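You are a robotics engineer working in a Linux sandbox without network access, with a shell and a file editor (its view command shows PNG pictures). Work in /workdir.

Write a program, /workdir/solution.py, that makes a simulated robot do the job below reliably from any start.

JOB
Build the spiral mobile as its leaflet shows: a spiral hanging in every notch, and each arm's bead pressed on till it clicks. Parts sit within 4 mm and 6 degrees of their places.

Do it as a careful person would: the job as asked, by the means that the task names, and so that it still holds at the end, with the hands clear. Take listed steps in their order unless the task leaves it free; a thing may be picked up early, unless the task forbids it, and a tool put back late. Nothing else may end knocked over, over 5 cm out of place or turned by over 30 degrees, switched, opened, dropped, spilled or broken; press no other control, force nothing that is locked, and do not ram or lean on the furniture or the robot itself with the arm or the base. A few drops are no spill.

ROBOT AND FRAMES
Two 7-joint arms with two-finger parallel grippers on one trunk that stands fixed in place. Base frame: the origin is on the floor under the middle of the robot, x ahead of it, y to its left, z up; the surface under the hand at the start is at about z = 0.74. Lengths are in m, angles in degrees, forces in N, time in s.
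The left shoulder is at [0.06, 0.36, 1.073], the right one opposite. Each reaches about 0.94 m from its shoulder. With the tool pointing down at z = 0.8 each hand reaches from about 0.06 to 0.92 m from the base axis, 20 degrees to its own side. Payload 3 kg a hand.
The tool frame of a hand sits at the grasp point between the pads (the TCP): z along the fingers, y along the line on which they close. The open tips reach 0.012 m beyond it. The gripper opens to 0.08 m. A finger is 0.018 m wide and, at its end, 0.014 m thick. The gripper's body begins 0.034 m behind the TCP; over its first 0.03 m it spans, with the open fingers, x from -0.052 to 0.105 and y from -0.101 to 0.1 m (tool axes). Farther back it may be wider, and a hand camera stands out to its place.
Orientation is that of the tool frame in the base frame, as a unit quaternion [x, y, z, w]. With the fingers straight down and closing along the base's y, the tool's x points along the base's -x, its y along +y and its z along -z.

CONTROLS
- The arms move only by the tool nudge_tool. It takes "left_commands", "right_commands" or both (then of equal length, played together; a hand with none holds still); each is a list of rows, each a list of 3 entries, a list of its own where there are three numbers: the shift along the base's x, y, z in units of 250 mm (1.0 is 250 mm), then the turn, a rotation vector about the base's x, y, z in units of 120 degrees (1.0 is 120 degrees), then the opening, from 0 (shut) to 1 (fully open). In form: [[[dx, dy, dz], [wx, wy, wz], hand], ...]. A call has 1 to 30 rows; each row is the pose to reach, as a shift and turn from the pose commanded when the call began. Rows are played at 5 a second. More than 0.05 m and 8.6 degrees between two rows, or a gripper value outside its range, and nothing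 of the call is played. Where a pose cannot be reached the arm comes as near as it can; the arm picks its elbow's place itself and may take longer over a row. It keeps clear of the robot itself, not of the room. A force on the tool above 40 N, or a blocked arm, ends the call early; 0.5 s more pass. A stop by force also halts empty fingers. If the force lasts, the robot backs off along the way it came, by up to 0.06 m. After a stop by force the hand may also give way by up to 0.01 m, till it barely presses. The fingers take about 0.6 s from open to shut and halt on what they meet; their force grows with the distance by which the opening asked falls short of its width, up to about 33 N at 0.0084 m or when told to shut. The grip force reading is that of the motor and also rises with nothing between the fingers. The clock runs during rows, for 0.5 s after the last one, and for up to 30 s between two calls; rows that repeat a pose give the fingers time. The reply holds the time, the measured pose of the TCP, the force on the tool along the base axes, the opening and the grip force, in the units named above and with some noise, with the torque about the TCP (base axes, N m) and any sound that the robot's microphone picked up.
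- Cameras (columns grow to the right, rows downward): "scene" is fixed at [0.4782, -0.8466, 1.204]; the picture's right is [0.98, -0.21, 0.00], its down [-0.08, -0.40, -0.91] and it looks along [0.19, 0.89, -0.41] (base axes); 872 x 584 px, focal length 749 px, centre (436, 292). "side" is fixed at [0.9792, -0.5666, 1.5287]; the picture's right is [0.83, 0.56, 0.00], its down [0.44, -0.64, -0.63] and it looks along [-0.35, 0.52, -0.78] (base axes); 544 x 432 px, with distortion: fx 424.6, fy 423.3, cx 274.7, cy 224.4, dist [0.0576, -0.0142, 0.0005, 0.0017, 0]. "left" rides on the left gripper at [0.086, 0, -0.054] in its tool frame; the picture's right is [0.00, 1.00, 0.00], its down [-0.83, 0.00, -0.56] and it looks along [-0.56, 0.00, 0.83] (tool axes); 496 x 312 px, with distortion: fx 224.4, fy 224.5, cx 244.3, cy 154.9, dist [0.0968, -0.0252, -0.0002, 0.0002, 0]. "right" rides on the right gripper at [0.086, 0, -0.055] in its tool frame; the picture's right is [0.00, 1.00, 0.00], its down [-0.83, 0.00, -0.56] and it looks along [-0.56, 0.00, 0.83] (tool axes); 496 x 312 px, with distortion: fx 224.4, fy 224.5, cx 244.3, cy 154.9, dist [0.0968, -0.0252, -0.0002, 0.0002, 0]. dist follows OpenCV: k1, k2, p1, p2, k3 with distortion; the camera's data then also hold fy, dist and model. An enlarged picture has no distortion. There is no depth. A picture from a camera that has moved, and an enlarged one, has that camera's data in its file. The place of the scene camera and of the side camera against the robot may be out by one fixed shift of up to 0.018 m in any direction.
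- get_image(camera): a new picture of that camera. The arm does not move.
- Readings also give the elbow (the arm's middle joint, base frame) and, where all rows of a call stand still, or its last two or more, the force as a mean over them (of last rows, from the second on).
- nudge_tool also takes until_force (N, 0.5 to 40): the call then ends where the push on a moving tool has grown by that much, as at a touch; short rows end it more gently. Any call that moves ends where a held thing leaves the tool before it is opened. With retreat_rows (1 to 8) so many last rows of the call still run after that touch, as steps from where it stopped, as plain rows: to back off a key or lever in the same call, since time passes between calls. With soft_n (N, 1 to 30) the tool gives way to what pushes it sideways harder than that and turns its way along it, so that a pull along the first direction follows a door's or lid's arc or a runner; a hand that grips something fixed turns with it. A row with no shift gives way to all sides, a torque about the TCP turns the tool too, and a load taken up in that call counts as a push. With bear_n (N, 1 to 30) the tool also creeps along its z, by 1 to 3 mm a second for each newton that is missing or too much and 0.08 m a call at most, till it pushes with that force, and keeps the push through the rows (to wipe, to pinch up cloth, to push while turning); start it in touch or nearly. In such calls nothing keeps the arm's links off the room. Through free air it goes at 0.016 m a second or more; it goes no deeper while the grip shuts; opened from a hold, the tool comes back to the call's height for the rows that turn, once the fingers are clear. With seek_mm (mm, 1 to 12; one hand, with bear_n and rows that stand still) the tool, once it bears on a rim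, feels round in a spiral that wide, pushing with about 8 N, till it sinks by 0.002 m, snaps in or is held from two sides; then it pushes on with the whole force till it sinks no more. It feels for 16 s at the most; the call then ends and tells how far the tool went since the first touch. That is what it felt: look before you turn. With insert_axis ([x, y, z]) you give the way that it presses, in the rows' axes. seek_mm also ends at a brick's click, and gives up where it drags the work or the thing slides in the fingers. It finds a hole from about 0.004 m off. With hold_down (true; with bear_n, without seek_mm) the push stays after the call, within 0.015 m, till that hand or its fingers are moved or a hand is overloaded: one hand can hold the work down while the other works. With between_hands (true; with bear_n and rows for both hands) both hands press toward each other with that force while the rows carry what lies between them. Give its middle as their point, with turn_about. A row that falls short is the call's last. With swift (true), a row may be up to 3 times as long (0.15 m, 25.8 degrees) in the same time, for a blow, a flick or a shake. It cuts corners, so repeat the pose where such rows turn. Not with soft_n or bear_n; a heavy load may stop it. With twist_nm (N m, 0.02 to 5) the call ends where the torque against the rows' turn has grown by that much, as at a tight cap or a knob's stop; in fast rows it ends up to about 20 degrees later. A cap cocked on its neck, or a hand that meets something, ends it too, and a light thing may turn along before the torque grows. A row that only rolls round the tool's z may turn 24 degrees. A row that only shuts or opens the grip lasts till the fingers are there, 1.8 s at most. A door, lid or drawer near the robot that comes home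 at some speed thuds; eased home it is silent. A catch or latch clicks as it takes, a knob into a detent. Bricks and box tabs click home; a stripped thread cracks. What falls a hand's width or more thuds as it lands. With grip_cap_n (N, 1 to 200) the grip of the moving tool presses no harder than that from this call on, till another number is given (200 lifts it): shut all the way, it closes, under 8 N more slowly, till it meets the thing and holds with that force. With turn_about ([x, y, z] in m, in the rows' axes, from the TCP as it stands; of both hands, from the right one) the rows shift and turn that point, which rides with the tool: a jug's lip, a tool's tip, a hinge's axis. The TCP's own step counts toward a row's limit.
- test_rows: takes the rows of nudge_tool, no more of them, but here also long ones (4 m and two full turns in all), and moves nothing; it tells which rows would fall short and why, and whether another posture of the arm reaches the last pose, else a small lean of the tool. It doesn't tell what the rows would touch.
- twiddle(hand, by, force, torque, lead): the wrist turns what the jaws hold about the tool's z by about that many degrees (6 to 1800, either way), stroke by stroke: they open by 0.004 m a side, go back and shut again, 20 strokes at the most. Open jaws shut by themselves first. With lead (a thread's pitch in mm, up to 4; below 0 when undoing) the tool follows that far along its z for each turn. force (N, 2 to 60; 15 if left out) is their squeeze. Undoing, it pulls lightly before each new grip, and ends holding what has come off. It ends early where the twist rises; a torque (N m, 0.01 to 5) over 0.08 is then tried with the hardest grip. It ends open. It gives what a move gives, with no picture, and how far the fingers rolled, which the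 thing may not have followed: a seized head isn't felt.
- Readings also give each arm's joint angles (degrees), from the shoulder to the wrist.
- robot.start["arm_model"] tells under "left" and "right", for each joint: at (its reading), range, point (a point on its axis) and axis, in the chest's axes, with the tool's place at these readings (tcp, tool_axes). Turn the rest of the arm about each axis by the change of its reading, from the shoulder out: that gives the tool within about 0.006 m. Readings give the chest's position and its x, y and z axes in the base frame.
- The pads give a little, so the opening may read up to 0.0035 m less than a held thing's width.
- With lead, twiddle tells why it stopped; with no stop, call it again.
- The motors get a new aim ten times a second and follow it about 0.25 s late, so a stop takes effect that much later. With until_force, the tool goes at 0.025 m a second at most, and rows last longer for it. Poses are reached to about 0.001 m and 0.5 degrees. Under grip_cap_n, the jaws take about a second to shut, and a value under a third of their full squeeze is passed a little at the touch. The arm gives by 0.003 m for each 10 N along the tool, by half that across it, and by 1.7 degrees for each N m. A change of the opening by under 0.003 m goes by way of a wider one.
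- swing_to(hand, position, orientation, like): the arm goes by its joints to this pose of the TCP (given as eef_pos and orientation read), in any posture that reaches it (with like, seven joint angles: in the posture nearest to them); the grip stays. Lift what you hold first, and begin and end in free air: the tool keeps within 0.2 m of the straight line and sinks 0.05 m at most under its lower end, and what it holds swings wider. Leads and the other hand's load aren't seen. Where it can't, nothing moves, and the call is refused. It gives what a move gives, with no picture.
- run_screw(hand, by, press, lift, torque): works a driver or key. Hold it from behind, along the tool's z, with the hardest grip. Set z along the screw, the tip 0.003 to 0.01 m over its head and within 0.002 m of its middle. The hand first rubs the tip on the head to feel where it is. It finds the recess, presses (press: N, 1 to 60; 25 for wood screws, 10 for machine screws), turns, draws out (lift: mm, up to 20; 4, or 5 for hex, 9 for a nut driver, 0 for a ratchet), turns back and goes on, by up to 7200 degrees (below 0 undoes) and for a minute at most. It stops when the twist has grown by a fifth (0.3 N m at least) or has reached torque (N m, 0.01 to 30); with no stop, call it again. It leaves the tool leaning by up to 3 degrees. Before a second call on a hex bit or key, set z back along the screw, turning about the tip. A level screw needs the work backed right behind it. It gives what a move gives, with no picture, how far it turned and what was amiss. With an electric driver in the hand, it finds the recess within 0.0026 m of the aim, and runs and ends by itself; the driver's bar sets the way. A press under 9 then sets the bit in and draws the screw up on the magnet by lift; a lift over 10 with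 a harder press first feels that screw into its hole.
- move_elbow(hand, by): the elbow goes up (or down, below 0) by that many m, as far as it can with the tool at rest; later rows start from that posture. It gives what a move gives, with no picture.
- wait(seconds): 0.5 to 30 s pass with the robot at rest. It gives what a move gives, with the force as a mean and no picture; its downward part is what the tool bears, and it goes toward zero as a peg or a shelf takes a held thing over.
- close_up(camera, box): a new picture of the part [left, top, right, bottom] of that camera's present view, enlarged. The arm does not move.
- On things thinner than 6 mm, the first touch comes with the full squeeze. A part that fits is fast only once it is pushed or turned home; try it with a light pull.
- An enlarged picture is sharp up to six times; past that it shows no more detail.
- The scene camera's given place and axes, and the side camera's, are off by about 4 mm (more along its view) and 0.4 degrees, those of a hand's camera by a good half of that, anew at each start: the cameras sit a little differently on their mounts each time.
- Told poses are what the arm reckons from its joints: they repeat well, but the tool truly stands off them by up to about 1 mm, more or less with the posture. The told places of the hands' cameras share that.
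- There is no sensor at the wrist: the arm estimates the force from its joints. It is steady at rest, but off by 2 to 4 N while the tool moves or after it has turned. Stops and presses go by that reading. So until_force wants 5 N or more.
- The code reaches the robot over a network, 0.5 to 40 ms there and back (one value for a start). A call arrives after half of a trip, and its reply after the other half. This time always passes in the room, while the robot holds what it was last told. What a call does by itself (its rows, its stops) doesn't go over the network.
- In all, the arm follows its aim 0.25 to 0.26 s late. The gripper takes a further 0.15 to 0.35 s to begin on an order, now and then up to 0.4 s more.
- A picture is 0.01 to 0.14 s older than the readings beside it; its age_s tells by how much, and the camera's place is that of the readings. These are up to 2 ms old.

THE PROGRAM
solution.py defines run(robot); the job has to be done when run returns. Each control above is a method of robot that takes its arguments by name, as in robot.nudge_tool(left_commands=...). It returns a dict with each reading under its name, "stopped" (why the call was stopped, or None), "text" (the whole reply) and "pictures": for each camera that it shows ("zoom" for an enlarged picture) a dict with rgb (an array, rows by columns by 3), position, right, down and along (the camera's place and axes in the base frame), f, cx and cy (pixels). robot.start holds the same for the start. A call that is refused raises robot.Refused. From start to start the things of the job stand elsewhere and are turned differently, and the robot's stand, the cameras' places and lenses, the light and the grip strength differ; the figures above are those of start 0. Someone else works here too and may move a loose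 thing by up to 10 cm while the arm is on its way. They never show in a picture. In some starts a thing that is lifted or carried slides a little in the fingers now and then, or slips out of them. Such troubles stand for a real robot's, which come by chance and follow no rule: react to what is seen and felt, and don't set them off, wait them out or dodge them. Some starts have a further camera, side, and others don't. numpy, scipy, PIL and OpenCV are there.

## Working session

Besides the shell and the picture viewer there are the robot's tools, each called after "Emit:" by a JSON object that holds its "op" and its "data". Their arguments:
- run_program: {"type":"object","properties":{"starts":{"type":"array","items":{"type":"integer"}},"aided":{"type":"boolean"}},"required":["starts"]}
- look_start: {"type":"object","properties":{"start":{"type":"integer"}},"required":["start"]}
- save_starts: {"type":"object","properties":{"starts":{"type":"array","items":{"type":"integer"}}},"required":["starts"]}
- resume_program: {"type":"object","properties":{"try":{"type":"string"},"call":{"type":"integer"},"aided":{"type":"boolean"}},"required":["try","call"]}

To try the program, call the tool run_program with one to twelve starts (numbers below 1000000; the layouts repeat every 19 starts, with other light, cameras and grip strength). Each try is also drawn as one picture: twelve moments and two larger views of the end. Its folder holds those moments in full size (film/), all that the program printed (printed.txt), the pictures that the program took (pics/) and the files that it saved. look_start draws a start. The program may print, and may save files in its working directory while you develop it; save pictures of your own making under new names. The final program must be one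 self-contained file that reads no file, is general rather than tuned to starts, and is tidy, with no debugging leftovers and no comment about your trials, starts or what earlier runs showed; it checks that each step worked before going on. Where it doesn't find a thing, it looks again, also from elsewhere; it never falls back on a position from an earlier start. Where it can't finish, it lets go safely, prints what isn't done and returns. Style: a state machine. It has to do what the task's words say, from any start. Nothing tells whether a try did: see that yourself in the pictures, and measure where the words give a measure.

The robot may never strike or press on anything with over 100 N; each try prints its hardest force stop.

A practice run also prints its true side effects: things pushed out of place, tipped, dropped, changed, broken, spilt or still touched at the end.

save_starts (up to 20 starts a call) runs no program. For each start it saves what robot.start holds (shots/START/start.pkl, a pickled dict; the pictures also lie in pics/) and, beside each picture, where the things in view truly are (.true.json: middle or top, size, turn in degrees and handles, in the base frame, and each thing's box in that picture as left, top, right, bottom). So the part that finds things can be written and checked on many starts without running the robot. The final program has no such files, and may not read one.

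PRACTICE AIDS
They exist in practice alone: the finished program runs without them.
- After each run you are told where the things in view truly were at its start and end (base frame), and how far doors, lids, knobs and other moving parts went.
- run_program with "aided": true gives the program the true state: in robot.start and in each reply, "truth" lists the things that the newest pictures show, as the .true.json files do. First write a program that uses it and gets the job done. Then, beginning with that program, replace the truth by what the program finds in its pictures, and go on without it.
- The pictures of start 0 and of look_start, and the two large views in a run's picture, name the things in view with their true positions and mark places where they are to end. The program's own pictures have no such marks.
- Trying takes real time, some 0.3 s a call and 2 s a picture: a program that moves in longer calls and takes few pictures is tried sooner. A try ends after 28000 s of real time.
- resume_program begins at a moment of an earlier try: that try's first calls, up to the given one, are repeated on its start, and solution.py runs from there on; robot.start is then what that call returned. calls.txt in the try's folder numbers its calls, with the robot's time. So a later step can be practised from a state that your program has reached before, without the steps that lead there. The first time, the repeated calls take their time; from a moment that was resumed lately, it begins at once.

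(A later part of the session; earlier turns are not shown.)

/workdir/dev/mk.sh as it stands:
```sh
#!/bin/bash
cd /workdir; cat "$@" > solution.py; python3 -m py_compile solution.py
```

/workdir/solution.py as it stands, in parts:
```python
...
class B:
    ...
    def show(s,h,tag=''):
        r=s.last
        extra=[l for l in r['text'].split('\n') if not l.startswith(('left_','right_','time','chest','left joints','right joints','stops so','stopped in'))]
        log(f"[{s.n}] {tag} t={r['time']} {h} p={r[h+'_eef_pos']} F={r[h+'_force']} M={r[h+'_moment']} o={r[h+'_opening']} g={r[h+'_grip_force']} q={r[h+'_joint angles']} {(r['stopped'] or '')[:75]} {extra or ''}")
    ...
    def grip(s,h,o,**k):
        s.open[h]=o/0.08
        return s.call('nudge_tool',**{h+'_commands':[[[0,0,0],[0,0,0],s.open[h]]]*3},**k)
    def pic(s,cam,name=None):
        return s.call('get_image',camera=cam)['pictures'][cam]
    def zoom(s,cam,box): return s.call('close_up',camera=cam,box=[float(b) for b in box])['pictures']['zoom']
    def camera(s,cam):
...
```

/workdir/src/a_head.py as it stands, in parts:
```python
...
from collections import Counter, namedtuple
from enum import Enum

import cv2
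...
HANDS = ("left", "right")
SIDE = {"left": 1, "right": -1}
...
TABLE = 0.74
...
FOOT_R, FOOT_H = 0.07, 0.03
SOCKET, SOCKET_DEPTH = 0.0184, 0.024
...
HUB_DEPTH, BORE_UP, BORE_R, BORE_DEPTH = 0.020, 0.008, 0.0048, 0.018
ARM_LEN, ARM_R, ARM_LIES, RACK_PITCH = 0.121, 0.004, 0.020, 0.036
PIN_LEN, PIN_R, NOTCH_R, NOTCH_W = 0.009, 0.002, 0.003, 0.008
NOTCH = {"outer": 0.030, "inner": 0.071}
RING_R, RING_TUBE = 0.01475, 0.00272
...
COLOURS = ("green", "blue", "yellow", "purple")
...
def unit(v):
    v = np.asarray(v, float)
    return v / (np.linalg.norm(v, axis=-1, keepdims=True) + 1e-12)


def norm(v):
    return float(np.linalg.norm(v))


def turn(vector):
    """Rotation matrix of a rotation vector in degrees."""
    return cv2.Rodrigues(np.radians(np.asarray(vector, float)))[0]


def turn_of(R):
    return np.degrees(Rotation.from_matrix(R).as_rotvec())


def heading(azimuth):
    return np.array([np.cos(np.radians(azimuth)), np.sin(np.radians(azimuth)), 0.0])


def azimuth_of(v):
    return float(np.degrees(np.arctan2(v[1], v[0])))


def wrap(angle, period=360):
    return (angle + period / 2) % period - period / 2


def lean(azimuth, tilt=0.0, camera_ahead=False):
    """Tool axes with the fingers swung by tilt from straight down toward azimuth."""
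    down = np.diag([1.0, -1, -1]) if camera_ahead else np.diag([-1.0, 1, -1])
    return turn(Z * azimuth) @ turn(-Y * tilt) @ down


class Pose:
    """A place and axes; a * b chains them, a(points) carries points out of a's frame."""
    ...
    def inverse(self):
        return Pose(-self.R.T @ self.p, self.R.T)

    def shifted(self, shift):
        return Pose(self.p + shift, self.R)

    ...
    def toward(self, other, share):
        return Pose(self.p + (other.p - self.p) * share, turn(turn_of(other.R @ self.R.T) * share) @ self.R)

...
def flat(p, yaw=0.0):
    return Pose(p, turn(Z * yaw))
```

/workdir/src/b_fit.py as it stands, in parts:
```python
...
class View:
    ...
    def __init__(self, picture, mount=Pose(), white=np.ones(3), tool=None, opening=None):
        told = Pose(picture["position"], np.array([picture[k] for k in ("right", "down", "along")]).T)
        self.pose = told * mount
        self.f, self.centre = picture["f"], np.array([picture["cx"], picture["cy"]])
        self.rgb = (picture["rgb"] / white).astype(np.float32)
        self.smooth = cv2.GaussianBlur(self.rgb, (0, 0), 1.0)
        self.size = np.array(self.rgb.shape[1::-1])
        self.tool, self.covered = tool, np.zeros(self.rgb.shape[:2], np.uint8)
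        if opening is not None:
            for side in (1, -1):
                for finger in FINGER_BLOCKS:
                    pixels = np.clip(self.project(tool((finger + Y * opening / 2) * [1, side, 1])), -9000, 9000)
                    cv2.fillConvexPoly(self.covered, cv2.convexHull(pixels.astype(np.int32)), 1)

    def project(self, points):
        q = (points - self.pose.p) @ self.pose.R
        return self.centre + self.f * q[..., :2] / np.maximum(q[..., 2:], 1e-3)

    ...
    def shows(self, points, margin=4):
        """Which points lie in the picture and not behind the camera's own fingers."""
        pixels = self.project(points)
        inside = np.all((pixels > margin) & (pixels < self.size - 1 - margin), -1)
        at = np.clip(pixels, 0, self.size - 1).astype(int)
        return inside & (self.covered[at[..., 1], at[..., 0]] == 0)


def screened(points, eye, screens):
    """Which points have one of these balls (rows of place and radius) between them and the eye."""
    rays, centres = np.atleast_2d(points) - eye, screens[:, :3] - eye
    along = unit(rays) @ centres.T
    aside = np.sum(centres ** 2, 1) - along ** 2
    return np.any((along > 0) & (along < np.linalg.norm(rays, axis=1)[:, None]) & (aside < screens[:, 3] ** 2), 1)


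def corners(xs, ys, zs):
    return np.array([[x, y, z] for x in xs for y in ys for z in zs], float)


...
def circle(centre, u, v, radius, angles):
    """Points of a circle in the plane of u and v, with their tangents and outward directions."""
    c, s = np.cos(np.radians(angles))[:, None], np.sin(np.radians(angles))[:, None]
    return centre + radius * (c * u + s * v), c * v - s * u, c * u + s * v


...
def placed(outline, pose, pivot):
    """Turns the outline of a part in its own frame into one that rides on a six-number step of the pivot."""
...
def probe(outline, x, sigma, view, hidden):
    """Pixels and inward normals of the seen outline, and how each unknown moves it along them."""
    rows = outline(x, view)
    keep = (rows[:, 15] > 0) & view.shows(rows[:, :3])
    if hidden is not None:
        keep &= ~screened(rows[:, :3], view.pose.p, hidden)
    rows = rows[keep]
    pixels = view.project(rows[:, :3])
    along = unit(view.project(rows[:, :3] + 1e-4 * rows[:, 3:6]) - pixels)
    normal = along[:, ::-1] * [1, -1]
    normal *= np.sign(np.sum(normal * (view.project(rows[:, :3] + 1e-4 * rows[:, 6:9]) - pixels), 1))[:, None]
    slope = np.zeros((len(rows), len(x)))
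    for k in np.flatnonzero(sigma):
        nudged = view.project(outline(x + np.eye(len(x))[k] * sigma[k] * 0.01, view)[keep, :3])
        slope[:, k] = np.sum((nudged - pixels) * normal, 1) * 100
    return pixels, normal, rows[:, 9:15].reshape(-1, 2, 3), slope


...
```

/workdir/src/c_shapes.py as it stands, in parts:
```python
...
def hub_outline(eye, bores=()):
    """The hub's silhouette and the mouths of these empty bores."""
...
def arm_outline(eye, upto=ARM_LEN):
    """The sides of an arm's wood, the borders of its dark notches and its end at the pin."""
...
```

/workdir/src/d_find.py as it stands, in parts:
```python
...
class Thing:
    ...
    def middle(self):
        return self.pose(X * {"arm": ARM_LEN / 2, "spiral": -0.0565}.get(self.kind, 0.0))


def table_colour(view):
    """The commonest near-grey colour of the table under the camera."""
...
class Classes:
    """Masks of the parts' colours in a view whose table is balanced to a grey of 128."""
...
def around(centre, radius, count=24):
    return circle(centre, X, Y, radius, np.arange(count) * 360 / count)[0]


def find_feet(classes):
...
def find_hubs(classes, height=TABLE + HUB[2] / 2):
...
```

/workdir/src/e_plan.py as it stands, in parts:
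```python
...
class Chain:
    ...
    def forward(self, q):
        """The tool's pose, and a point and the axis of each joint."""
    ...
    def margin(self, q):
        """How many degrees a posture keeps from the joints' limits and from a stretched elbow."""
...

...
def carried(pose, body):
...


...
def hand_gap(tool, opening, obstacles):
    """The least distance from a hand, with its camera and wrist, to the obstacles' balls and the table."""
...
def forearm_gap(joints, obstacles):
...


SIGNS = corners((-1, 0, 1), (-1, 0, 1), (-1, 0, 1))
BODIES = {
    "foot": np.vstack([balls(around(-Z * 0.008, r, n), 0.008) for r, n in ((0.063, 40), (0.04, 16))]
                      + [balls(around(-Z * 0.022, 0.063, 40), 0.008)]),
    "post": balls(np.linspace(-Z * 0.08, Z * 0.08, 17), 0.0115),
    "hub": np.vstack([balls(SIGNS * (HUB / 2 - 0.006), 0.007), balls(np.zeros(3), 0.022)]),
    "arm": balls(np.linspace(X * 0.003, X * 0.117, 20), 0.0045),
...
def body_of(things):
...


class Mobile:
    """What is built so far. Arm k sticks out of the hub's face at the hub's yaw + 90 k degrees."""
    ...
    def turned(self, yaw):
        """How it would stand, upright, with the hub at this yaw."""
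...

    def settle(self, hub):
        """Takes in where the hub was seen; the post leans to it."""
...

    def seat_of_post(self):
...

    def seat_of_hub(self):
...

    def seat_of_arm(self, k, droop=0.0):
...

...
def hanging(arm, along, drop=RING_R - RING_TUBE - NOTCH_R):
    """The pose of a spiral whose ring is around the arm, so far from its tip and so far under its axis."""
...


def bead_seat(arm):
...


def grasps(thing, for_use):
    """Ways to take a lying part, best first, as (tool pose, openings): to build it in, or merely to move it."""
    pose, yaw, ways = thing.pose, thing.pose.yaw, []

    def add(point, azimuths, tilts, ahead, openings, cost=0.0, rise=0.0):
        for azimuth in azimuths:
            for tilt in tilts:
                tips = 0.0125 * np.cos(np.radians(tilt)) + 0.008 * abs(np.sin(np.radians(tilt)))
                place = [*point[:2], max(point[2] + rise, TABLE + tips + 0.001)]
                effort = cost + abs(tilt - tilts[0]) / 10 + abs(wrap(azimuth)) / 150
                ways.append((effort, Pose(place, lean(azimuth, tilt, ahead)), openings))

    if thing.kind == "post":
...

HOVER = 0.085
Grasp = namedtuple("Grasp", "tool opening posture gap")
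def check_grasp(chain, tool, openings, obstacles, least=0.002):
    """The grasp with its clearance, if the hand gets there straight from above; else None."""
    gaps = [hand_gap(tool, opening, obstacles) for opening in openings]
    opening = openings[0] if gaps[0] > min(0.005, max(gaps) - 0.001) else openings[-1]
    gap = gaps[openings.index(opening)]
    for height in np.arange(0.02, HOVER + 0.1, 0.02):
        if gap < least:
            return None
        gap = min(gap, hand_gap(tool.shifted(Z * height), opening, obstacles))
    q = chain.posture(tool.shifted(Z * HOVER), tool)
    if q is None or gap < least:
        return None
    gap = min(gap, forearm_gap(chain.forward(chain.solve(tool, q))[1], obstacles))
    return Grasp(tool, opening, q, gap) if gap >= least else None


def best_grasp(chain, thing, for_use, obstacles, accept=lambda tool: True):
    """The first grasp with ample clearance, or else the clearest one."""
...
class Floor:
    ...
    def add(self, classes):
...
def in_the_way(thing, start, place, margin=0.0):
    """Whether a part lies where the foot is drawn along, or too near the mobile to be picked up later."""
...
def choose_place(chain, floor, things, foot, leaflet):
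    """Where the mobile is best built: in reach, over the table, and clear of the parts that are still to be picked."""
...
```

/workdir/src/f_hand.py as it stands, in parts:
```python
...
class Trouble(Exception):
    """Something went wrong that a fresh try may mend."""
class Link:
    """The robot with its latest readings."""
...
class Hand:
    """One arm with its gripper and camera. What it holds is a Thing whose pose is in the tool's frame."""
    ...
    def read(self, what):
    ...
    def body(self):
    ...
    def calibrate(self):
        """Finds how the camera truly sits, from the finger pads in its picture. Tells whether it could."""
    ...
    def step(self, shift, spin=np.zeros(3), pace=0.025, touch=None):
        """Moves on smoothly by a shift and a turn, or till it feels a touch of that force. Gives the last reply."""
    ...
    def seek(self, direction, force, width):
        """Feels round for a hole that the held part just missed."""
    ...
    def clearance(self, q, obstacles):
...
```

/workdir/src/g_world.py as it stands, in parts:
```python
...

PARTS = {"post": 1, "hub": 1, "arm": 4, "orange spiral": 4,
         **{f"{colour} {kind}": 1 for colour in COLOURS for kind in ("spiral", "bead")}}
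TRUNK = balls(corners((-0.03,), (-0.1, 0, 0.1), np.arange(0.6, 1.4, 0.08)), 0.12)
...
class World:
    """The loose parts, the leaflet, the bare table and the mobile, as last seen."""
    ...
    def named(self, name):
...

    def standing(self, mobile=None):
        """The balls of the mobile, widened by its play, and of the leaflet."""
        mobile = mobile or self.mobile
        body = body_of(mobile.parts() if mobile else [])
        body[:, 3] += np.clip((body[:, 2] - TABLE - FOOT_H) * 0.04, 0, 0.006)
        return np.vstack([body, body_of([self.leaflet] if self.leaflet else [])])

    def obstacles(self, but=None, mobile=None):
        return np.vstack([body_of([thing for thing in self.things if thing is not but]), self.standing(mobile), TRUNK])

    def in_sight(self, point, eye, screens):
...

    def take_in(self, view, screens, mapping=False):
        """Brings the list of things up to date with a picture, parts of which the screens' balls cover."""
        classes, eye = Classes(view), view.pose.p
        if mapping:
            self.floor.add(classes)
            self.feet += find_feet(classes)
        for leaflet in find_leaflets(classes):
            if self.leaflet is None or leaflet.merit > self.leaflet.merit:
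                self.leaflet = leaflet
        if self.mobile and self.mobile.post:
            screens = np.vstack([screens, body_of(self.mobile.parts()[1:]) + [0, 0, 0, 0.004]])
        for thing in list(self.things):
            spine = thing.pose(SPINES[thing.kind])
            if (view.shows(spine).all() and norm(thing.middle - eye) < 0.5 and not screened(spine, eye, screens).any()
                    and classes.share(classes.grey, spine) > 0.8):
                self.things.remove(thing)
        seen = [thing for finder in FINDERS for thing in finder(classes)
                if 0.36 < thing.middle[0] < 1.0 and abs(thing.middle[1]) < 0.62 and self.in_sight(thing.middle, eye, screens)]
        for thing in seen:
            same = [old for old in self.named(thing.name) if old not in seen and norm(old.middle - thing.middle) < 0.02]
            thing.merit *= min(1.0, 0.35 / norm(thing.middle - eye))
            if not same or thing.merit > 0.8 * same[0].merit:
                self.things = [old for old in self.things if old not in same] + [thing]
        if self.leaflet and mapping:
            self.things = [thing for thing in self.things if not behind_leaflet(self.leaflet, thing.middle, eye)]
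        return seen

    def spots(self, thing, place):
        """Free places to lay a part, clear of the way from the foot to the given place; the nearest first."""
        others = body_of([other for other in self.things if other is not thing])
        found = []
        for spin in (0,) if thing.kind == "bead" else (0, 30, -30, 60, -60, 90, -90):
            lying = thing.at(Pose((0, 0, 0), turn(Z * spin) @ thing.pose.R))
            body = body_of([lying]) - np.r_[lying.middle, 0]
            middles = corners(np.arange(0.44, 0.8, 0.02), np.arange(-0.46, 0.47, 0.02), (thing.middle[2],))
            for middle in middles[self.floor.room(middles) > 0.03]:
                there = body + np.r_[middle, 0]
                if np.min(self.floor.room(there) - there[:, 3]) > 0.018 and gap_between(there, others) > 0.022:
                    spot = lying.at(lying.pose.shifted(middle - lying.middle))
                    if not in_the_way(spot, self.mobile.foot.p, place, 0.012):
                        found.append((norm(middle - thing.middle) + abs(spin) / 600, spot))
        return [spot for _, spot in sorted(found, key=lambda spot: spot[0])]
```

```bash
cd /workdir; cut -c1-170 runs/016_start3/log.txt | grep -v "mobile\|end bead\|^left\|^right\|^chest" | head -24; grep -n -i "snap" runs/016_start3/log.txt | cut -c1-60,170-330
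cat > src/h_work.py <<'E'
# ---------------------------------------------------------------- skills that the steps share

# Where a hand looks over the table from: x, y to its own side, z, and the tool's lean. The first is its place of rest.
OUTLOOKS = [(0.50, 0.33, 1.10, 0, -10), (0.68, 0.30, 1.06, 0, -5), (0.66, 0.04, 1.07, 0, 0), (0.50, 0.04, 1.09, 0, -10),
            (0.48, 0.20, 1.04, 0, -25), (0.74, 0.22, 1.04, 0, -12), (0.62, 0.46, 1.04, 0, -15), (0.72, 0.42, 1.03, 0, 0),
            (0.66, 0.14, 1.08, -70, -5), (0.56, -0.06, 1.08, 0, -15), (0.44, 0.42, 1.06, 0, -25)]
# How far (m, degrees) a part may be off where it was seen: lying, in its own axes; held, in the tool's axes.
LYING_PLAY = {"post": ((0, 0.002, 0.002), (1.5, 0, 0)), "hub": ((0.002, 0.002, 0), (0, 0, 3)),
              "arm": ((0.002, 0.0015, 0), (0, 0, 1)), "spiral": ((0.002, 0.002, 0.0005), (6, 3, 0)),
              "bead": ((0.002, 0.002, 0), 0)}
HELD_PLAY = {"post": ((0.005, 0.0007, 0.005), (1, 4, 1)), "hub": ((0.003, 0.0007, 0.003), (1, 4, 1)),
             "arm": ((0.003, 0.0005, 0.0015), (0, 4, 1.5)), "spiral": ((0.003, 0.001, 0.002), (10, 5, 3)),
             "bead": ((0.0015, 0.0005, 0.0015), 0)}
HUB_GRIP = 0.026


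def extent(thing):
    """Points that span the outline by which a part is measured."""
    return thing.pose(thing.outline(np.array([0.3, 0.4, 0.5]))[:, :3])


def anyhow(held):
    return True


def as_held(thing, tool):
    """A lying part in the frame of the tool that takes it: a post foot first, a bead turned like the tool."""
    pose = thing.pose
    if thing.kind == "bead":
        pose = flat(pose.p, tool.yaw)
    if thing.kind == "post" and pose.R[:, 2] @ tool.R[:, 2] > 0:
        pose = pose * Pose(R=turn(X * 180))
    return thing.at(tool.inverse() * pose)


class Workshop:
    def __init__(self, robot):
        link = Link(robot)
        self.left, self.right = self.hands = [Hand(link, name) for name in HANDS]
        self.world, self.place = World(), None

    @property
    def mobile(self):
        return self.world.mobile

    def other(self, hand):
        return self.left if hand is self.right else self.right

    def travel(self, hand, goal, posture=None):
        posture = hand.chain.posture(goal) if posture is None else posture
        if posture is None:
            raise Trouble(f"the {hand.name} hand doesn't reach there")
        hand.travel(goal, posture, np.vstack([self.world.obstacles(), self.other(hand).body()]))

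    def visit(self, hand, outlook):
        x, y, z, azimuth, tilt = outlook
        goal = Pose([x, y * SIDE[hand.name], z], lean(azimuth * SIDE[hand.name], tilt))
        if norm(goal.p - hand.pose.p) > 0.01:
            self.travel(hand, goal)

    def park(self, hand):
        self.visit(hand, OUTLOOKS[0])

    @contextmanager
    def leaving(self, hand, way_out, opening=None):
        """However the work in a tight place ends, the hand backs out, with its fingers open if they are empty."""
        try:
            yield
        finally:
            if opening and not hand.held:
                hand.grip(opening)
            hand.go(way_out, pace=0.012)

    def look(self, hand, points=None, margin=0.006):
        """A view that knows what the other hand and a held part cover."""
        view = hand.look(points, margin)
        view.screens = np.vstack([self.other(hand).body(), body_of([hand.load] if hand.held else []) + [0, 0, 0, 0.001]])
        return view

    def observe(self, hand, mapping=False):
        return self.world.take_in(self.look(hand), mapping)

    def find(self, name):
        """The loose parts of that name, looked for from one outlook after the other if none is known."""
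        for outlook in OUTLOOKS:
            for hand in self.hands:
                if self.world.named(name):
                    return self.world.named(name)
                self.park(self.other(hand))
                self.visit(hand, outlook)
                self.observe(hand)
        raise Trouble(f"no {name} is to be seen")

    def grasp_for(self, hand, thing, for_use, accept=anyhow, mobile=None):
        return best_grasp(hand.chain, thing, for_use, self.world.obstacles(thing, mobile),
                          lambda tool: accept(as_held(thing, tool)))

    def close_in(self, hand, thing, for_use, accept):
        """Hovers over a part, following it if it has been moved. Gives the part as measured there, and its grasp."""
        for _ in range(4):
            grasp = self.grasp_for(hand, thing, for_use, accept)
            if grasp is None:
                raise Trouble(f"the {thing.name} can't be taken as it lies")
            self.travel(hand, grasp.tool.shifted(Z * HOVER), grasp.posture)
            seen = [other for other in self.observe(hand) if other.name == thing.name]
            nearest = min(seen, key=lambda other: norm(other.middle - thing.middle), default=None)
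            moved = nearest is None or norm(nearest.middle - thing.middle) > 0.015
            guess = thing if moved else nearest
            pose, support = fit_pose(guess.outline, guess.pose, *LYING_PLAY[thing.kind], [self.look(hand, extent(guess))])
            self.world.forget(guess)
            if support > (0.8 if moved else 0.45):
                thing = guess.at(pose)
                self.world.things.append(thing)
                tool, _ = min(grasps(thing, for_use), key=lambda way: norm(way[0].p - grasp.tool.p) * 1000
                              + norm(turn_of(way[0].R @ grasp.tool.R.T)))
                final = check_grasp(hand.chain, tool, (grasp.opening,), self.world.obstacles(thing), 0.0005)
                if final and norm(turn_of(tool.R @ grasp.tool.R.T)) < 15:
                    return thing, final
            elif moved and nearest:
                thing = min(self.world.named(thing.name), key=lambda other: norm(other.middle - nearest.middle))
            else:
                break
        raise Trouble(f"the {thing.name} isn't where it was seen")

    def take(self, hand, thing, for_use, accept=anyhow):
        self.park(self.other(hand))
        hand.grip(OPEN)
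        thing, grasp = self.close_in(hand, thing, for_use, accept)
        hand.grip(grasp.opening)
        hand.go(grasp.tool.shifted(Z * 0.06))
        with self.leaving(hand, grasp.tool.shifted(Z * 0.05), grasp.opening):
            if hand.go(grasp.tool, touch=10) and hand.pose.p[2] > grasp.tool.p[2] + 0.003:
                raise Trouble(f"the fingers met something above the {thing.name}")
            held = as_held(thing, hand.pose)
            hand.grip(0, 20 if thing.kind == "spiral" else 200)
            least, most = GRIPPED[thing.kind]
            if not least < hand.read("opening") < most:
                raise Trouble(f"the fingers missed the {thing.name}")
            self.world.forget(thing)
            hand.held, hand.taken_from = held, thing.at(hand.pose * held.pose)

    def inspect(self, hand):
        """Measures how the held part sits in the fingers."""
        load = hand.load
        pose, support = fit_pose(load.outline, load.pose, *HELD_PLAY[load.kind], [hand.look(extent(load), 0.008)], None, hand.pose)
        if support < 0.45:
            raise Trouble(f"the {load.name} doesn't sit right in the fingers")
        hand.held = load.at(hand.pose.inverse() * pose)

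    def way_to_lay(self, hand, held, spots, user=None, accept=anyhow):
        """The first of the spots where the hand can lay the part and the user then take it, with the hand's grasp."""
        others = np.vstack([body_of([thing for thing in self.world.things if thing.name != held.name or thing.kind in ("arm", "spiral")]),
                            self.world.standing(), TRUNK])
        for spot in spots:
            for spin in (0, 45, -45, 90, -90, 135, -135, 180) if held.kind == "bead" else (0,):
                tool = spot.pose * flat((0, 0, 0), spin) * held.pose.inverse()
                tool.p[2] = max(tool.p[2], lowest(tool.R))
                if user and norm((spot.middle - user.chain.shoulder)[:2]) > 0.74:
                    break
                grasp = check_grasp(hand.chain, tool, (GRIPPED[held.kind][1] + 0.014,), others, 0.008)
                if grasp:
                    use = user and self.grasp_for(user, spot, True, accept)
                    if not user or (use and use.gap > 0.006):
                        return spot, grasp
                    break
        return None

    def lay_down(self, hand, way):
        if way is None:
            raise Trouble(f"there is no room to lay the {hand.held.name} down")
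        spot, grasp = way
        self.park(self.other(hand))
        self.travel(hand, grasp.tool.shifted(Z * HOVER), grasp.posture)
        with self.leaving(hand, grasp.tool.shifted(Z * HOVER)):
            if hand.go(grasp.tool, touch=7) and hand.pose.p[2] > grasp.tool.p[2] + 0.012:
                raise Trouble(f"something lies where the {spot.name} was to go")
            hand.grip(grasp.opening)
            self.world.things.append(spot)

    def put_back(self, hand):
        spots = [hand.taken_from] + self.world.spots(hand.taken_from, self.place)
        self.lay_down(hand, self.way_to_lay(hand, hand.held, spots))

    def relay(self, thing, user=None, accept=anyhow):
        """Lays a part out of the mobile's way and, if a hand is to use it next, to where that hand can take it."""
        for hand in sorted(self.hands, key=lambda hand: norm(thing.middle - hand.chain.shoulder)):
            grasp = not hand.held and self.grasp_for(hand, thing, False)
            if grasp:
                held = as_held(thing, grasp.tool)
                lying = thing.at(grasp.tool * held.pose)
                if self.way_to_lay(hand, held, self.world.spots(lying, self.place), user, accept):
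                    self.take(hand, thing, False)
                    spots = self.world.spots(hand.taken_from, self.place)
                    return self.lay_down(hand, self.way_to_lay(hand, hand.held, spots, user, accept))
        raise Trouble(f"the {thing.name} can't be moved")

    def fetch(self, hand, name, yaws=(None,), accept=anyhow):
        """Has the hand hold a part of that name, with the hub at the first of these yaws that leaves room to take it."""
        if hand.held and hand.held.name != name:
            self.put_back(hand)
        for _ in range(3):
            if hand.held:
                return
            things = sorted(self.find(name), key=lambda thing: norm(thing.middle - self.mobile.foot.p) + (thing.merit < 0.4))
            best = None
            for yaw, thing in product(yaws, things):
                as_it_is = yaw is None or abs(wrap(yaw - self.mobile.hub.yaw)) < 8
                grasp = self.grasp_for(hand, thing, True, accept, None if as_it_is else self.mobile.turned(yaw))
                if grasp and (best is None or grasp.gap > best[0] + 0.002):
                    best = grasp.gap, thing, None if as_it_is else yaw
                if best and best[0] > 0.005:
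                    break
            if best is None:
                self.relay(things[0], hand, accept)
                continue
            if best[2] is not None:
                self.turn_to(best[2])
            self.take(hand, best[1], True, accept)
        if not hand.held:
            raise Trouble(f"the {name} can't be taken")

    def view_hub(self, hand):
        """Measures the hub and the foot from where the hand is, and looks for the hub if it has been moved."""
        mobile = self.mobile
        for _ in range(2):
            hanging_parts = body_of([part for part in mobile.parts() if part.kind in ("arm", "spiral", "bead")])
            view = self.look(hand, mobile.hub(SIGNS * HUB / 2), 0.016)
            hub, support = fit_pose(hub_outline, mobile.hub, (0.005, 0.005, 0.0004), (2, 2, 4), [view], hanging_parts)
            if support > 0.55:
                mobile.settle(hub)
                view = self.look(hand, around(mobile.foot.p, FOOT_R), 0.015)
                foot, support = fit_pose(foot_outline, mobile.foot, (0.003, 0.003, 0), 0, [view], body_of(mobile.parts()[1:]))
                if support > 0.5 and norm((foot.p - hub.p)[:2]) < 0.014:
                    mobile.foot = foot
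                return
            for hub in find_hubs(Classes(self.look(hand)), mobile.seat_of_hub().p[2]):
                if norm(hub.pose.p - mobile.hub.p) < 0.15:
                    mobile.foot = flat([*hub.pose.p[:2], mobile.foot.p[2]])
                    mobile.settle(flat(hub.pose.p, mobile.hub.yaw + wrap(hub.pose.yaw - mobile.hub.yaw, 90)))
        raise Trouble("the hub isn't where it was seen")

    def grip_hub(self, spin=0.0, quarters=range(4)):
        """The right hand grips the hub from above, so that it can then turn by spin, and stands the post upright."""
        hand, mobile = self.right, self.mobile
        self.park(self.left)
        hand.grip(OPEN)

        def grip_pose(quarter, further=0.0):
            return Pose(mobile.hub(Z * HUB_GRIP), lean(mobile.hub.yaw + 90 * quarter + further))

        ways = []
        for quarter in quarters:
            path = [grip_pose(quarter, further) for further in np.linspace(0, spin * 1.1, 4)]
            q = hand.chain.posture(path[0].shifted(Z * 0.08), *path)
            if q is not None:
                ways.append((abs(q[6] - spin / 2 + 45), quarter, q))
        if not ways:
            raise Trouble("the hub is out of reach")
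        _, quarter, q = min(ways, key=lambda way: way[0])
        self.travel(hand, grip_pose(quarter).shifted(Z * 0.08), q)
        self.view_hub(hand)
        hand.grip(0.07)
        hand.go(grip_pose(quarter).shifted(Z * 0.025))
        touched = hand.go(grip_pose(quarter), touch=8)
        if not touched:
            hand.grip(0)
        if touched or not GRIPPED["hub"][0] < hand.read("opening") < GRIPPED["hub"][1]:
            self.release_hub()
            raise Trouble("the fingers missed the hub")
        hand.step((mobile.foot.p - hand.pose.p) * [1, 1, 0], pace=0.002)
        mobile.settle(mobile.turned(mobile.hub.yaw).hub)

    def release_hub(self):
        self.right.grip(0.068)
        self.right.step(Z * 0.08, pace=0.012)
        self.right.grip(OPEN)

    def turn_to(self, yaw, tolerance=8.0):
        """Turns the whole mobile till the hub has this yaw, leaving the play of the post in its middle."""
        hand, mobile = self.right, self.mobile
        for _ in range(4):
            wanted = wrap(yaw - mobile.hub.yaw)
            if abs(wanted) < tolerance:
                return
            self.grip_hub(wanted if abs(wanted) < 110 else wanted / 2)
            try:
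                spin = wrap(yaw - mobile.hub.yaw) if abs(wanted) < 110 else wanted / 2
                start = hand.pose.yaw
                hand.step(np.zeros(3), Z * (spin + 6 * np.sign(spin)))
                hand.step(np.zeros(3), Z * wrap(start + spin - hand.pose.yaw))
            finally:
                mobile.settle(mobile.turned(mobile.hub.yaw + wrap(hand.pose.yaw - start)).hub)
                self.release_hub()
            self.view_hub(hand)
            tolerance = 8.0
        raise Trouble("the mobile doesn't turn")


E
cat > src/i_steps.py <<'E'
# ---------------------------------------------------------------- the leaflet's steps

class State(Enum):
    SURVEY = "finding the parts"
    CLEAR = "making room for the mobile"
    POST = "the post in the foot"
    HUB = "the hub on the post"
    ARMS = "the arms in the hub"
    INNER = "the inner spirals"
    OUTER = "the outer spirals"
    BEADS = "the beads"
    FINISH = "standing the mobile upright"
    DONE = "done"


# The arms in the order in which they come round in each step, so that the purple one ends in front.
ROUNDS = {State.ARMS: (0, 3, 2, 1), State.INNER: (0, 3, 2, 1), State.OUTER: (1, 0, 3, 2), State.BEADS: (2, 1, 0, 3)}
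MISSES = np.array([[0, 0], [0, 1], [0, -1], [1, 0], [-1, 0], [0, 2], [0, -2]])


def station_yaws(k):
    """The hub's yaw with arm k pointing at the robot, and after it others that leave more room at the sides."""
    return [180 - 90 * k + aside for aside in (0, -45, 45, -25, 25, -65, 65)]


class Builder(Workshop):
    def __init__(self, robot):
        super().__init__(robot)
        self.upright, self.misses = False, Counter()

    def open_work(self):
        """For each state, what is left of it."""
        mobile = self.mobile
        if self.place is None:
            return {State.SURVEY: [None]}
        in_way = [thing for thing in self.world.things if thing.kind != "post" and in_the_way(thing, mobile.foot.p, self.place)]
        done = {State.ARMS: mobile.arms, State.BEADS: mobile.beads,
                State.INNER: {k for k, notch in mobile.spirals if notch == "inner"},
                State.OUTER: {k for k, notch in mobile.spirals if notch == "outer"}}
        work = {State.CLEAR: [] if mobile.post or self.right.held else in_way,
                State.POST: [None] * (mobile.post is None), State.HUB: [None] * (mobile.hub is None),
                **{state: [k for k in order if k not in done[state]] for state, order in ROUNDS.items()},
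                State.FINISH: [None] * (not self.upright)}
        return {state: left for state, left in work.items() if left}

    def survey(self, _):
        world, uncalibrated = self.world, list(self.hands)
        for hand in self.hands:
            self.park(hand)
            hand.white = hand.white * table_colour(hand.look()) / 128
        for outlooks in (OUTLOOKS[:4], OUTLOOKS[4:7], OUTLOOKS[7:]):
            for hand in self.hands:
                for outlook in outlooks:
                    self.visit(hand, outlook)
                    if hand in uncalibrated and hand.calibrate():
                        uncalibrated.remove(hand)
                    self.observe(hand, mapping=True)
                self.park(hand)
            if world.foot() and world.leaflet and all(len(world.named(name)) >= count for name, count in PARTS.items()):
                break
        if world.foot() is None:
            raise Trouble("the foot is not to be seen")
        world.mobile = Mobile(world.foot())
        world.floor.finish(world.things, world.mobile.foot, world.leaflet)
        self.place = choose_place(self.right.chain, world.floor, world.things, world.mobile.foot, world.leaflet)

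    def clear(self, thing):
        self.relay(thing)

    def view_socket(self):
        hand, mobile = self.right, self.mobile
        self.park(self.left)
        hand.grip(OPEN)
        for _ in range(3):
            bearing = azimuth_of(mobile.foot.p - hand.chain.shoulder)
            for aside, tilt in product((0, -20, 20), (34, 22, 10)):
                R = lean(bearing + aside, tilt, True)
                goal = Pose(mobile.foot.p - R @ hand.camera(Z * 0.19), R)
                q = hand.chain.posture(goal)
                if q is not None and hand.clearance(q, self.world.obstacles()) > 0.02:
                    break
            self.travel(hand, goal, q)
            view = self.look(hand, mobile.foot.p, 0.025)
            foot, support = fit_pose(socket_outline, mobile.foot, (0.002, 0.002, 0), (0, 0, 5), [view])
            if support > 0.8:
                mobile.foot = foot
                return
            for foot in find_feet(Classes(self.look(hand))):
                mobile.foot = foot.pose
        raise Trouble("the foot isn't where it was seen")

    def way_in(self, post):
        """The best way round to seat the held post and draw the foot to its place: its seat, and a posture above."""
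        chain, mobile, ways = self.right.chain, self.mobile, []
        obstacles = np.vstack([body_of([thing for thing in self.world.things if thing.kind != "post"] + [self.world.leaflet] * bool(self.world.leaflet)), TRUNK])
        for quarter in range(4):
            seat = mobile.seat_of_post() * flat((0, 0, 0), 90 * quarter)
            tool = seat * post.pose.inverse()
            path = [tool.shifted(shift) for shift in np.linspace(np.zeros(3), self.place - mobile.foot.p, 5)]
            gap = min(hand_gap(pose, 0.045, obstacles) for pose in path)
            q = chain.posture(tool.shifted(Z * 0.06), *path) if gap > 0.006 else None
            if q is not None:
                gap = min(gap, forearm_gap(chain.forward(q)[1], obstacles) - 0.05)
                ways.append((min(chain.margin(q), 25) + 1000 * min(gap, 0.02), seat, q))
        return max(ways, key=lambda way: way[0])[1:] if ways else None

    def lower_home(self, hand, tool, depth):
        """Lowers the held part by its joint's depth to this pose of the tool, feeling for the way in if it must."""
        hand.go(tool.shifted(Z * (depth + 0.004)))
        hand.step(-Z * (depth + 0.009), pace=0.003, touch=8)
        if hand.pose.p[2] > tool.p[2] + 0.003:
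            hand.seek(-Z, 12, 4)
        if not -0.004 < hand.pose.p[2] - tool.p[2] < 0.003:
            raise Trouble(f"the {hand.held.name} doesn't go home")

    def set_post(self, _):
        hand, mobile = self.right, self.mobile
        if not hand.held:
            self.view_socket()
        self.fetch(hand, "post", accept=self.way_in)
        way = self.way_in(hand.held)
        if way is None:
            raise Trouble("the hand can't bring the post to the socket")
        seat, q = way
        self.travel(hand, (seat * hand.held.pose.inverse()).shifted(Z * 0.06), q)
        self.inspect(hand)
        tool = seat * hand.held.pose.inverse()
        try:
            self.lower_home(hand, tool, SOCKET_DEPTH)
        except Trouble:
            hand.step(Z * 0.05, pace=0.01)
            raise
        self.draw_foot(hand)
        hand.grip(0.045)
        mobile.post = mobile.seat_of_post()
        hand.step(-hand.pose.R[:, 2] * 0.06, pace=0.012)

    def draw_foot(self, hand):
        """Draws the foot to the mobile's place by the seated post."""
        way, start = self.place - self.mobile.foot.p, hand.pose
        if norm(way) > 0.005:
            hand.step(Z * 0.003, pace=0.002)
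            hand.step(way + unit(way) * 0.004, pace=0.005)
            hand.step(-unit(way) * 0.004, pace=0.002)
            self.mobile.foot = self.mobile.foot.shifted((hand.pose.p - start.p) * [1, 1, 0])

    def set_hub(self, _):
        hand, mobile = self.right, self.mobile
        self.fetch(hand, "hub")
        ways = []
        for quarter in range(4):
            tool = mobile.seat_of_hub() * flat((0, 0, 0), 90 * quarter) * hand.held.pose.inverse()
            q = hand.chain.posture(tool.shifted(Z * 0.06), tool.shifted(Z * 0.05 - heading(tool.yaw) * 0.05), tool)
            if q is not None:
                ways.append((abs(q[6]), tool, q))
        if not ways:
            raise Trouble("the hand can't bring the hub to the post")
        _, tool, q = min(ways, key=lambda way: way[0])
        self.travel(hand, tool.shifted(Z * 0.06), q)
        self.inspect(hand)
        views = []
        for side in (1, -1):
            hand.go(tool.shifted(Z * 0.05 - heading(tool.yaw) * 0.045 + heading(tool.yaw + 90) * side * 0.03))
            views.append(self.look(hand, mobile.post(SIGNS * POST / 2), 0.015))
        post, support = fit_pose(post_outline, mobile.post, (0.004, 0.004, 0.0004), (2, 2, 4), views, body_of(mobile.parts()[:1]), mobile.foot)
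        if support < 0.5:
            raise Trouble("the post isn't where it was seen")
        mobile.post = post
        mobile.foot = flat([*post(-Z * 0.077)[:2], mobile.foot.p[2]], post.yaw)
        seat = flat(mobile.seat_of_hub().p, hand.load.pose.yaw + wrap(post.yaw - hand.load.pose.yaw, 90))
        tool = seat * hand.held.pose.inverse()
        with self.leaving(hand, tool.shifted(Z * 0.08)):
            self.lower_home(hand, tool, HUB_DEPTH)
            hand.grip(0.072)
            mobile.hub = flat(seat.p, wrap(seat.yaw + 90, 90) - 90 - 90 * ROUNDS[State.ARMS][0])

    def watch_hub(self):
        """Brings the left hand's camera to where it sees the hub from the front, and gives the hub's pose from there."""
        hand, hub = self.left, self.mobile.hub
        R = lean(azimuth_of(hub.p - hand.chain.shoulder), 20)
        goal = Pose(hub.p - R @ hand.camera(Z * 0.36), R)
        if norm(goal.p - hand.pose.p) > 0.04:
            self.travel(hand, goal)
        view = self.look(hand, hub(SIGNS * HUB / 2), 0.02)
        arms = body_of([part for part in self.mobile.parts() if part.kind == "arm"])
        seen, support = fit_pose(hub_outline, hub, (0.006, 0.006, 0.0003), (2, 2, 2), [view], arms)
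        if support < 0.4:
            raise Trouble("the hub can't be watched")
        return seen

    def fit_arm(self, k):
        hand, mobile = self.right, self.mobile
        self.fetch(hand, "arm", [facing - 90 * k for facing in (-90, -120, -60, -150, 180)])
        tool = mobile.seat_of_arm(k) * hand.held.pose.inverse()
        inward = heading(mobile.arm(k).yaw)
        above = tool.shifted(Z * 0.07 - inward * 0.02)
        q = hand.chain.posture(above, tool.shifted(-inward * 0.03), tool.shifted(inward * 0.01))
        self.travel(hand, above, q)
        self.inspect(hand)
        views = []
        for side in (1, -1):
            hand.go(above.shifted(np.cross(Z, inward) * side * 0.045))
            views.append(self.look(hand, mobile.hub(SIGNS * HUB / 2), 0.012))
        arms = body_of([part for part in mobile.parts() if part.kind == "arm"])
        hub, support = fit_pose(lambda eye: hub_outline(eye, [k]), mobile.hub, (0.004, 0.004, 0.001), (2, 2, 3), views, arms)
        if support < 0.5:
            raise Trouble("the hub isn't where it was seen")
        mobile.settle(hub)
        seat = mobile.seat_of_arm(k) * Pose(np.r_[0, MISSES[self.misses["arm", k] % len(MISSES)] * 0.001])
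        inward, depth = seat.R[:, 0], -0.005
        before = (seat * hand.held.pose.inverse()).shifted(-inward * (BORE_DEPTH - depth))
        hand.go(before.shifted(Z * 0.01 - inward * 0.004))
        hand.go(before)
        unpushed = self.watch_hub()
        try:
            while depth < BORE_DEPTH - 0.001:
                hand.step(inward * min(BORE_DEPTH - depth + 0.001, 0.012), pace=0.002, touch=10)
                pushed = self.watch_hub().p - unpushed.p
                mobile.settle(hub.shifted(pushed))
                depth = (hand.pose.p - before.p - pushed) @ inward - 0.005
                if (mobile.hub.p - mobile.foot.p) @ inward > 0.012 or (hand.pose.p - before.p) @ inward > 0.045:
                    break
            if depth < BORE_DEPTH - 0.005:
                self.misses["arm", k] += 1
                raise Trouble("the arm doesn't go into the hub")
        except Trouble:
            hand.go(before.shifted(-inward * 0.02), pace=0.003)
            raise
        hand.grip(0.024)
        mobile.arms.add(k)
        hand.step(Z * 0.07, pace=0.012)
        self.view_arm(hand, k, [hand.pose.shifted(np.cross(Z, inward) * 0.04)])

    def view_arm(self, hand, k, stands):
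        """Measures arm k from these poses of the hand. Gives its pose, and the views."""
        mobile, views = self.mobile, []
        for stand in stands:
            hand.go(stand)
            views.append(self.look(hand, mobile.arm(k)(corners((0, 0.093), (0,), (0, -0.018))), 0.014))
        parts = [part for part in mobile.parts() if part.kind in ("spiral", "bead")]
        outline = lambda eye: arm_outline(eye, ARM_LEN - BORE_DEPTH - 0.003)
        guess = mobile.arm(k)
        arm, support = fit_pose(outline, guess, (0.005, 0.004, 0.002), (0, 3, 4), views, body_of(parts), guess * Pose(X * 0.1))
        if support < 0.45:
            raise Trouble("an arm isn't where it should be")
        return arm, views

    def stands(self, k):
        """The left hand's pose before the tip of arm k, and those to the left and right that it looks from."""
        arm = self.mobile.arm(k)
        R, inward = lean(arm.yaw, 90, True), heading(arm.yaw)
        return [Pose(arm.p - inward * back + np.cross(Z, inward) * side - Z * 0.01, R)
                for back, side in ((0.065, 0), (0.045, 0.06), (0.045, -0.06))]

    def come_to_arm(self, k):
        """Brings the left hand, level, before arm k; measures what it holds, and the arm."""
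        hand = self.left
        front, *sides = self.stands(k)
        self.travel(hand, front, hand.chain.posture(front, *sides, front.shifted(front.R[:, 2] * 0.14 - Z * 0.045)))
        self.inspect(hand)
        return self.view_arm(hand, k, sides)[0]

    def ring_on(self, arm, views, notch):
        """The pose of the spiral that hangs near this notch, and how far its ring is off it; None if there is none."""
        guess = hanging(arm, NOTCH[notch])
        ring, support = fit_pose(ring_outline, guess, (0.001, 0.001, 0.005), (10, 4, 2), views,
                                 carried(arm, BODIES["arm"]), guess * Pose(X * RING_R))
        return (ring, arm.inverse()(ring(X * RING_R))[0] - NOTCH[notch]) if support > 0.4 else None

    def hang(self, k, notch, name):
        hand, mobile = self.left, self.mobile
        self.fetch(hand, name, station_yaws(k))
        self.turn_to(station_yaws(k)[0])
        self.park(self.right)
        arm = self.come_to_arm(k)
        level = Pose(R=lean(arm.yaw, 90, True))
        upright = Pose(R=hanging(arm, 0).R @ hand.held.pose.R.T)
        R = level.toward(upright, min(1, 15 / (norm(turn_of(upright.R @ level.R.T)) + 1e-6))).R

        def ring_at(along, drop=0.0):
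            return Pose(arm(X * along) - Z * drop - R @ hand.held.pose.p, R)

        hand.go(ring_at(-0.035))
        hand.go(ring_at(-0.012))
        with self.leaving(hand, ring_at(-0.05, 0.004), 0.046):
            if hand.go(ring_at(NOTCH[notch]), pace=0.008, touch=8):
                raise Trouble(f"the ring of the {name} caught on the arm")
            hand.go(ring_at(NOTCH[notch], 0.008), pace=0.002)
            hand.grip(0.046)
            mobile.spirals.add((k, notch))
        arm, views = self.view_arm(hand, k, self.stands(k)[1:])
        found = self.ring_on(arm, views, notch)
        hand.go(self.stands(k)[0])
        if found is None:
            mobile.spirals.remove((k, notch))
            raise Trouble(f"the {name} doesn't hang on its arm")

    def hang_inner(self, k):
        self.hang(k, "inner", "orange spiral")

    def hang_outer(self, k):
        self.hang(k, "outer", f"{COLOURS[k]} spiral")

    def press_bead(self, k):
        hand, mobile = self.left, self.mobile
        self.fetch(hand, f"{COLOURS[k]} bead", station_yaws(k))
        self.turn_to(station_yaws(k)[0])
        self.grip_hub(quarters=[k])
        try:
            arm = self.come_to_arm(k)
            seat = bead_seat(arm * Pose(np.r_[0, MISSES[self.misses["bead", k] % len(MISSES)] * 0.001]))
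            tool, inward = seat * hand.held.pose.inverse(), arm.R[:, 0]
            hand.go(tool.shifted(-inward * 0.03))
            hand.go(tool.shifted(-inward * (PIN_LEN + 0.003)))
            with self.leaving(hand, tool.shifted(-inward * 0.06), 0.04):
                reply = hand.step(inward * (PIN_LEN + 0.018), pace=0.001, touch=14)
                if "snap" not in reply["text"]:
                    self.misses["bead", k] += 1
                    raise Trouble(f"the {hand.held.name} didn't click")
                hand.grip(0.04)
                mobile.beads.add(k)
        finally:
            self.release_hub()

    def finish(self, _):
        self.turn_to(station_yaws(ROUNDS[State.BEADS][-1])[0])
        self.upright = True

    def let_go(self):
        """Lays down whatever is held, and brings both hands to rest."""
        for hand in sorted(self.hands, key=lambda hand: norm(hand.pose.p - self.place) if self.place is not None else 0):
            for _ in range(3):
                try:
                    if hand.held:
                        self.put_back(hand)
                    self.park(hand)
                    break
                except Trouble as trouble:
                    print(f"While letting go: {trouble}.")

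    def run(self):
        steps = {State.SURVEY: self.survey, State.CLEAR: self.clear, State.POST: self.set_post, State.HUB: self.set_hub,
                 State.ARMS: self.fit_arm, State.INNER: self.hang_inner, State.OUTER: self.hang_outer,
                 State.BEADS: self.press_bead, State.FINISH: self.finish}
        failures = 0
        while failures < 6:
            state, left = next(iter(self.open_work().items()), (State.DONE, None))
            if state is State.DONE:
                break
            try:
                steps[state](left[0])
                failures = 0
            except Trouble as trouble:
                print(f"Trouble with {state.value}: {trouble}.")
                failures += 1
        self.let_go()
        undone = [state.value for state in self.open_work()]
        print("Not done: " + "; ".join(undone) + "." if undone else "The mobile is built.")


def run(robot):
    Builder(robot).run()
E
python3 - <<'E'
s=open('/workdir/src/a_head.py').read()
s=s.replace("from enum import Enum\n","from contextlib import contextmanager\nfrom enum import Enum\nfrom itertools import product\n")
open('/workdir/src/a_head.py','w').write(s)
s=open('/workdir/src/b_fit.py').read()
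s=s.replace("        if opening is not None:\n","        self.screens = np.zeros((0, 4))\n        if opening is not None:\n")
s=s.replace('''    if hidden is not None:
        keep &= ~screened(rows[:, :3], view.pose.p, hidden)
''','''    keep &= ~screened(rows[:, :3], view.pose.p, view.screens if hidden is None else np.vstack([view.screens, hidden]))
''')
open('/workdir/src/b_fit.py','w').write(s)
s=open('/workdir/src/g_world.py').read()
s=s.replace('''    def take_in(self, view, screens, mapping=False):
        """Brings the list of things up to date with a picture, parts of which the screens' balls cover."""
        classes, eye = Classes(view), view.pose.p''','''    def take_in(self, view, mapping=False):
        """Brings the list of things up to date with a picture. Gives those that it shows."""
        classes, eye, screens = Classes(view), view.pose.p, view.screens''')
s=s.replace('''            same = [old for old in self.named(thing.name) if old not in seen and norm(old.middle - thing.middle) < 0.02]
''','''            same = self.like(thing)
''')
s=s.replace('''                self.things = [old for old in self.things if old not in same] + [thing]
''','''                self.forget(thing)
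                self.things.append(thing)
''')
s=s.replace('''    def standing(''','''    def like(self, thing):
        return [old for old in self.named(thing.name) if norm(old.middle - thing.middle) < 0.02]

    def forget(self, thing):
        self.things = [old for old in self.things if old not in self.like(thing)]

    def foot(self):
        """The pose of the foot that most pictures agree on, if one was seen."""
        def votes(foot):
            return foot.merit + sum(norm(other.pose.p - foot.pose.p) < 0.01 for other in self.feet) - 2 * abs(foot.pose.p[1])
        return max(self.feet, key=votes).pose if self.feet else None

    def standing(''')
s=s.replace('''        return np.vstack([body_of([thing for thing in self.things if thing is not but]), self.standing(mobile), TRUNK])''','''        things = [thing for thing in self.things if not but or thing not in self.like(but)]
        return np.vstack([body_of(things), self.standing(mobile), TRUNK])''')
s=s.replace("[other for other in self.things if other is not thing]","[other for other in self.things if other not in self.like(thing)]")
s=s.replace("self.feet += find_feet(classes)","self.feet += [foot for foot in find_feet(classes) if self.in_sight(foot.pose.p, eye, screens)]")
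open('/workdir/src/g_world.py','w').write(s)
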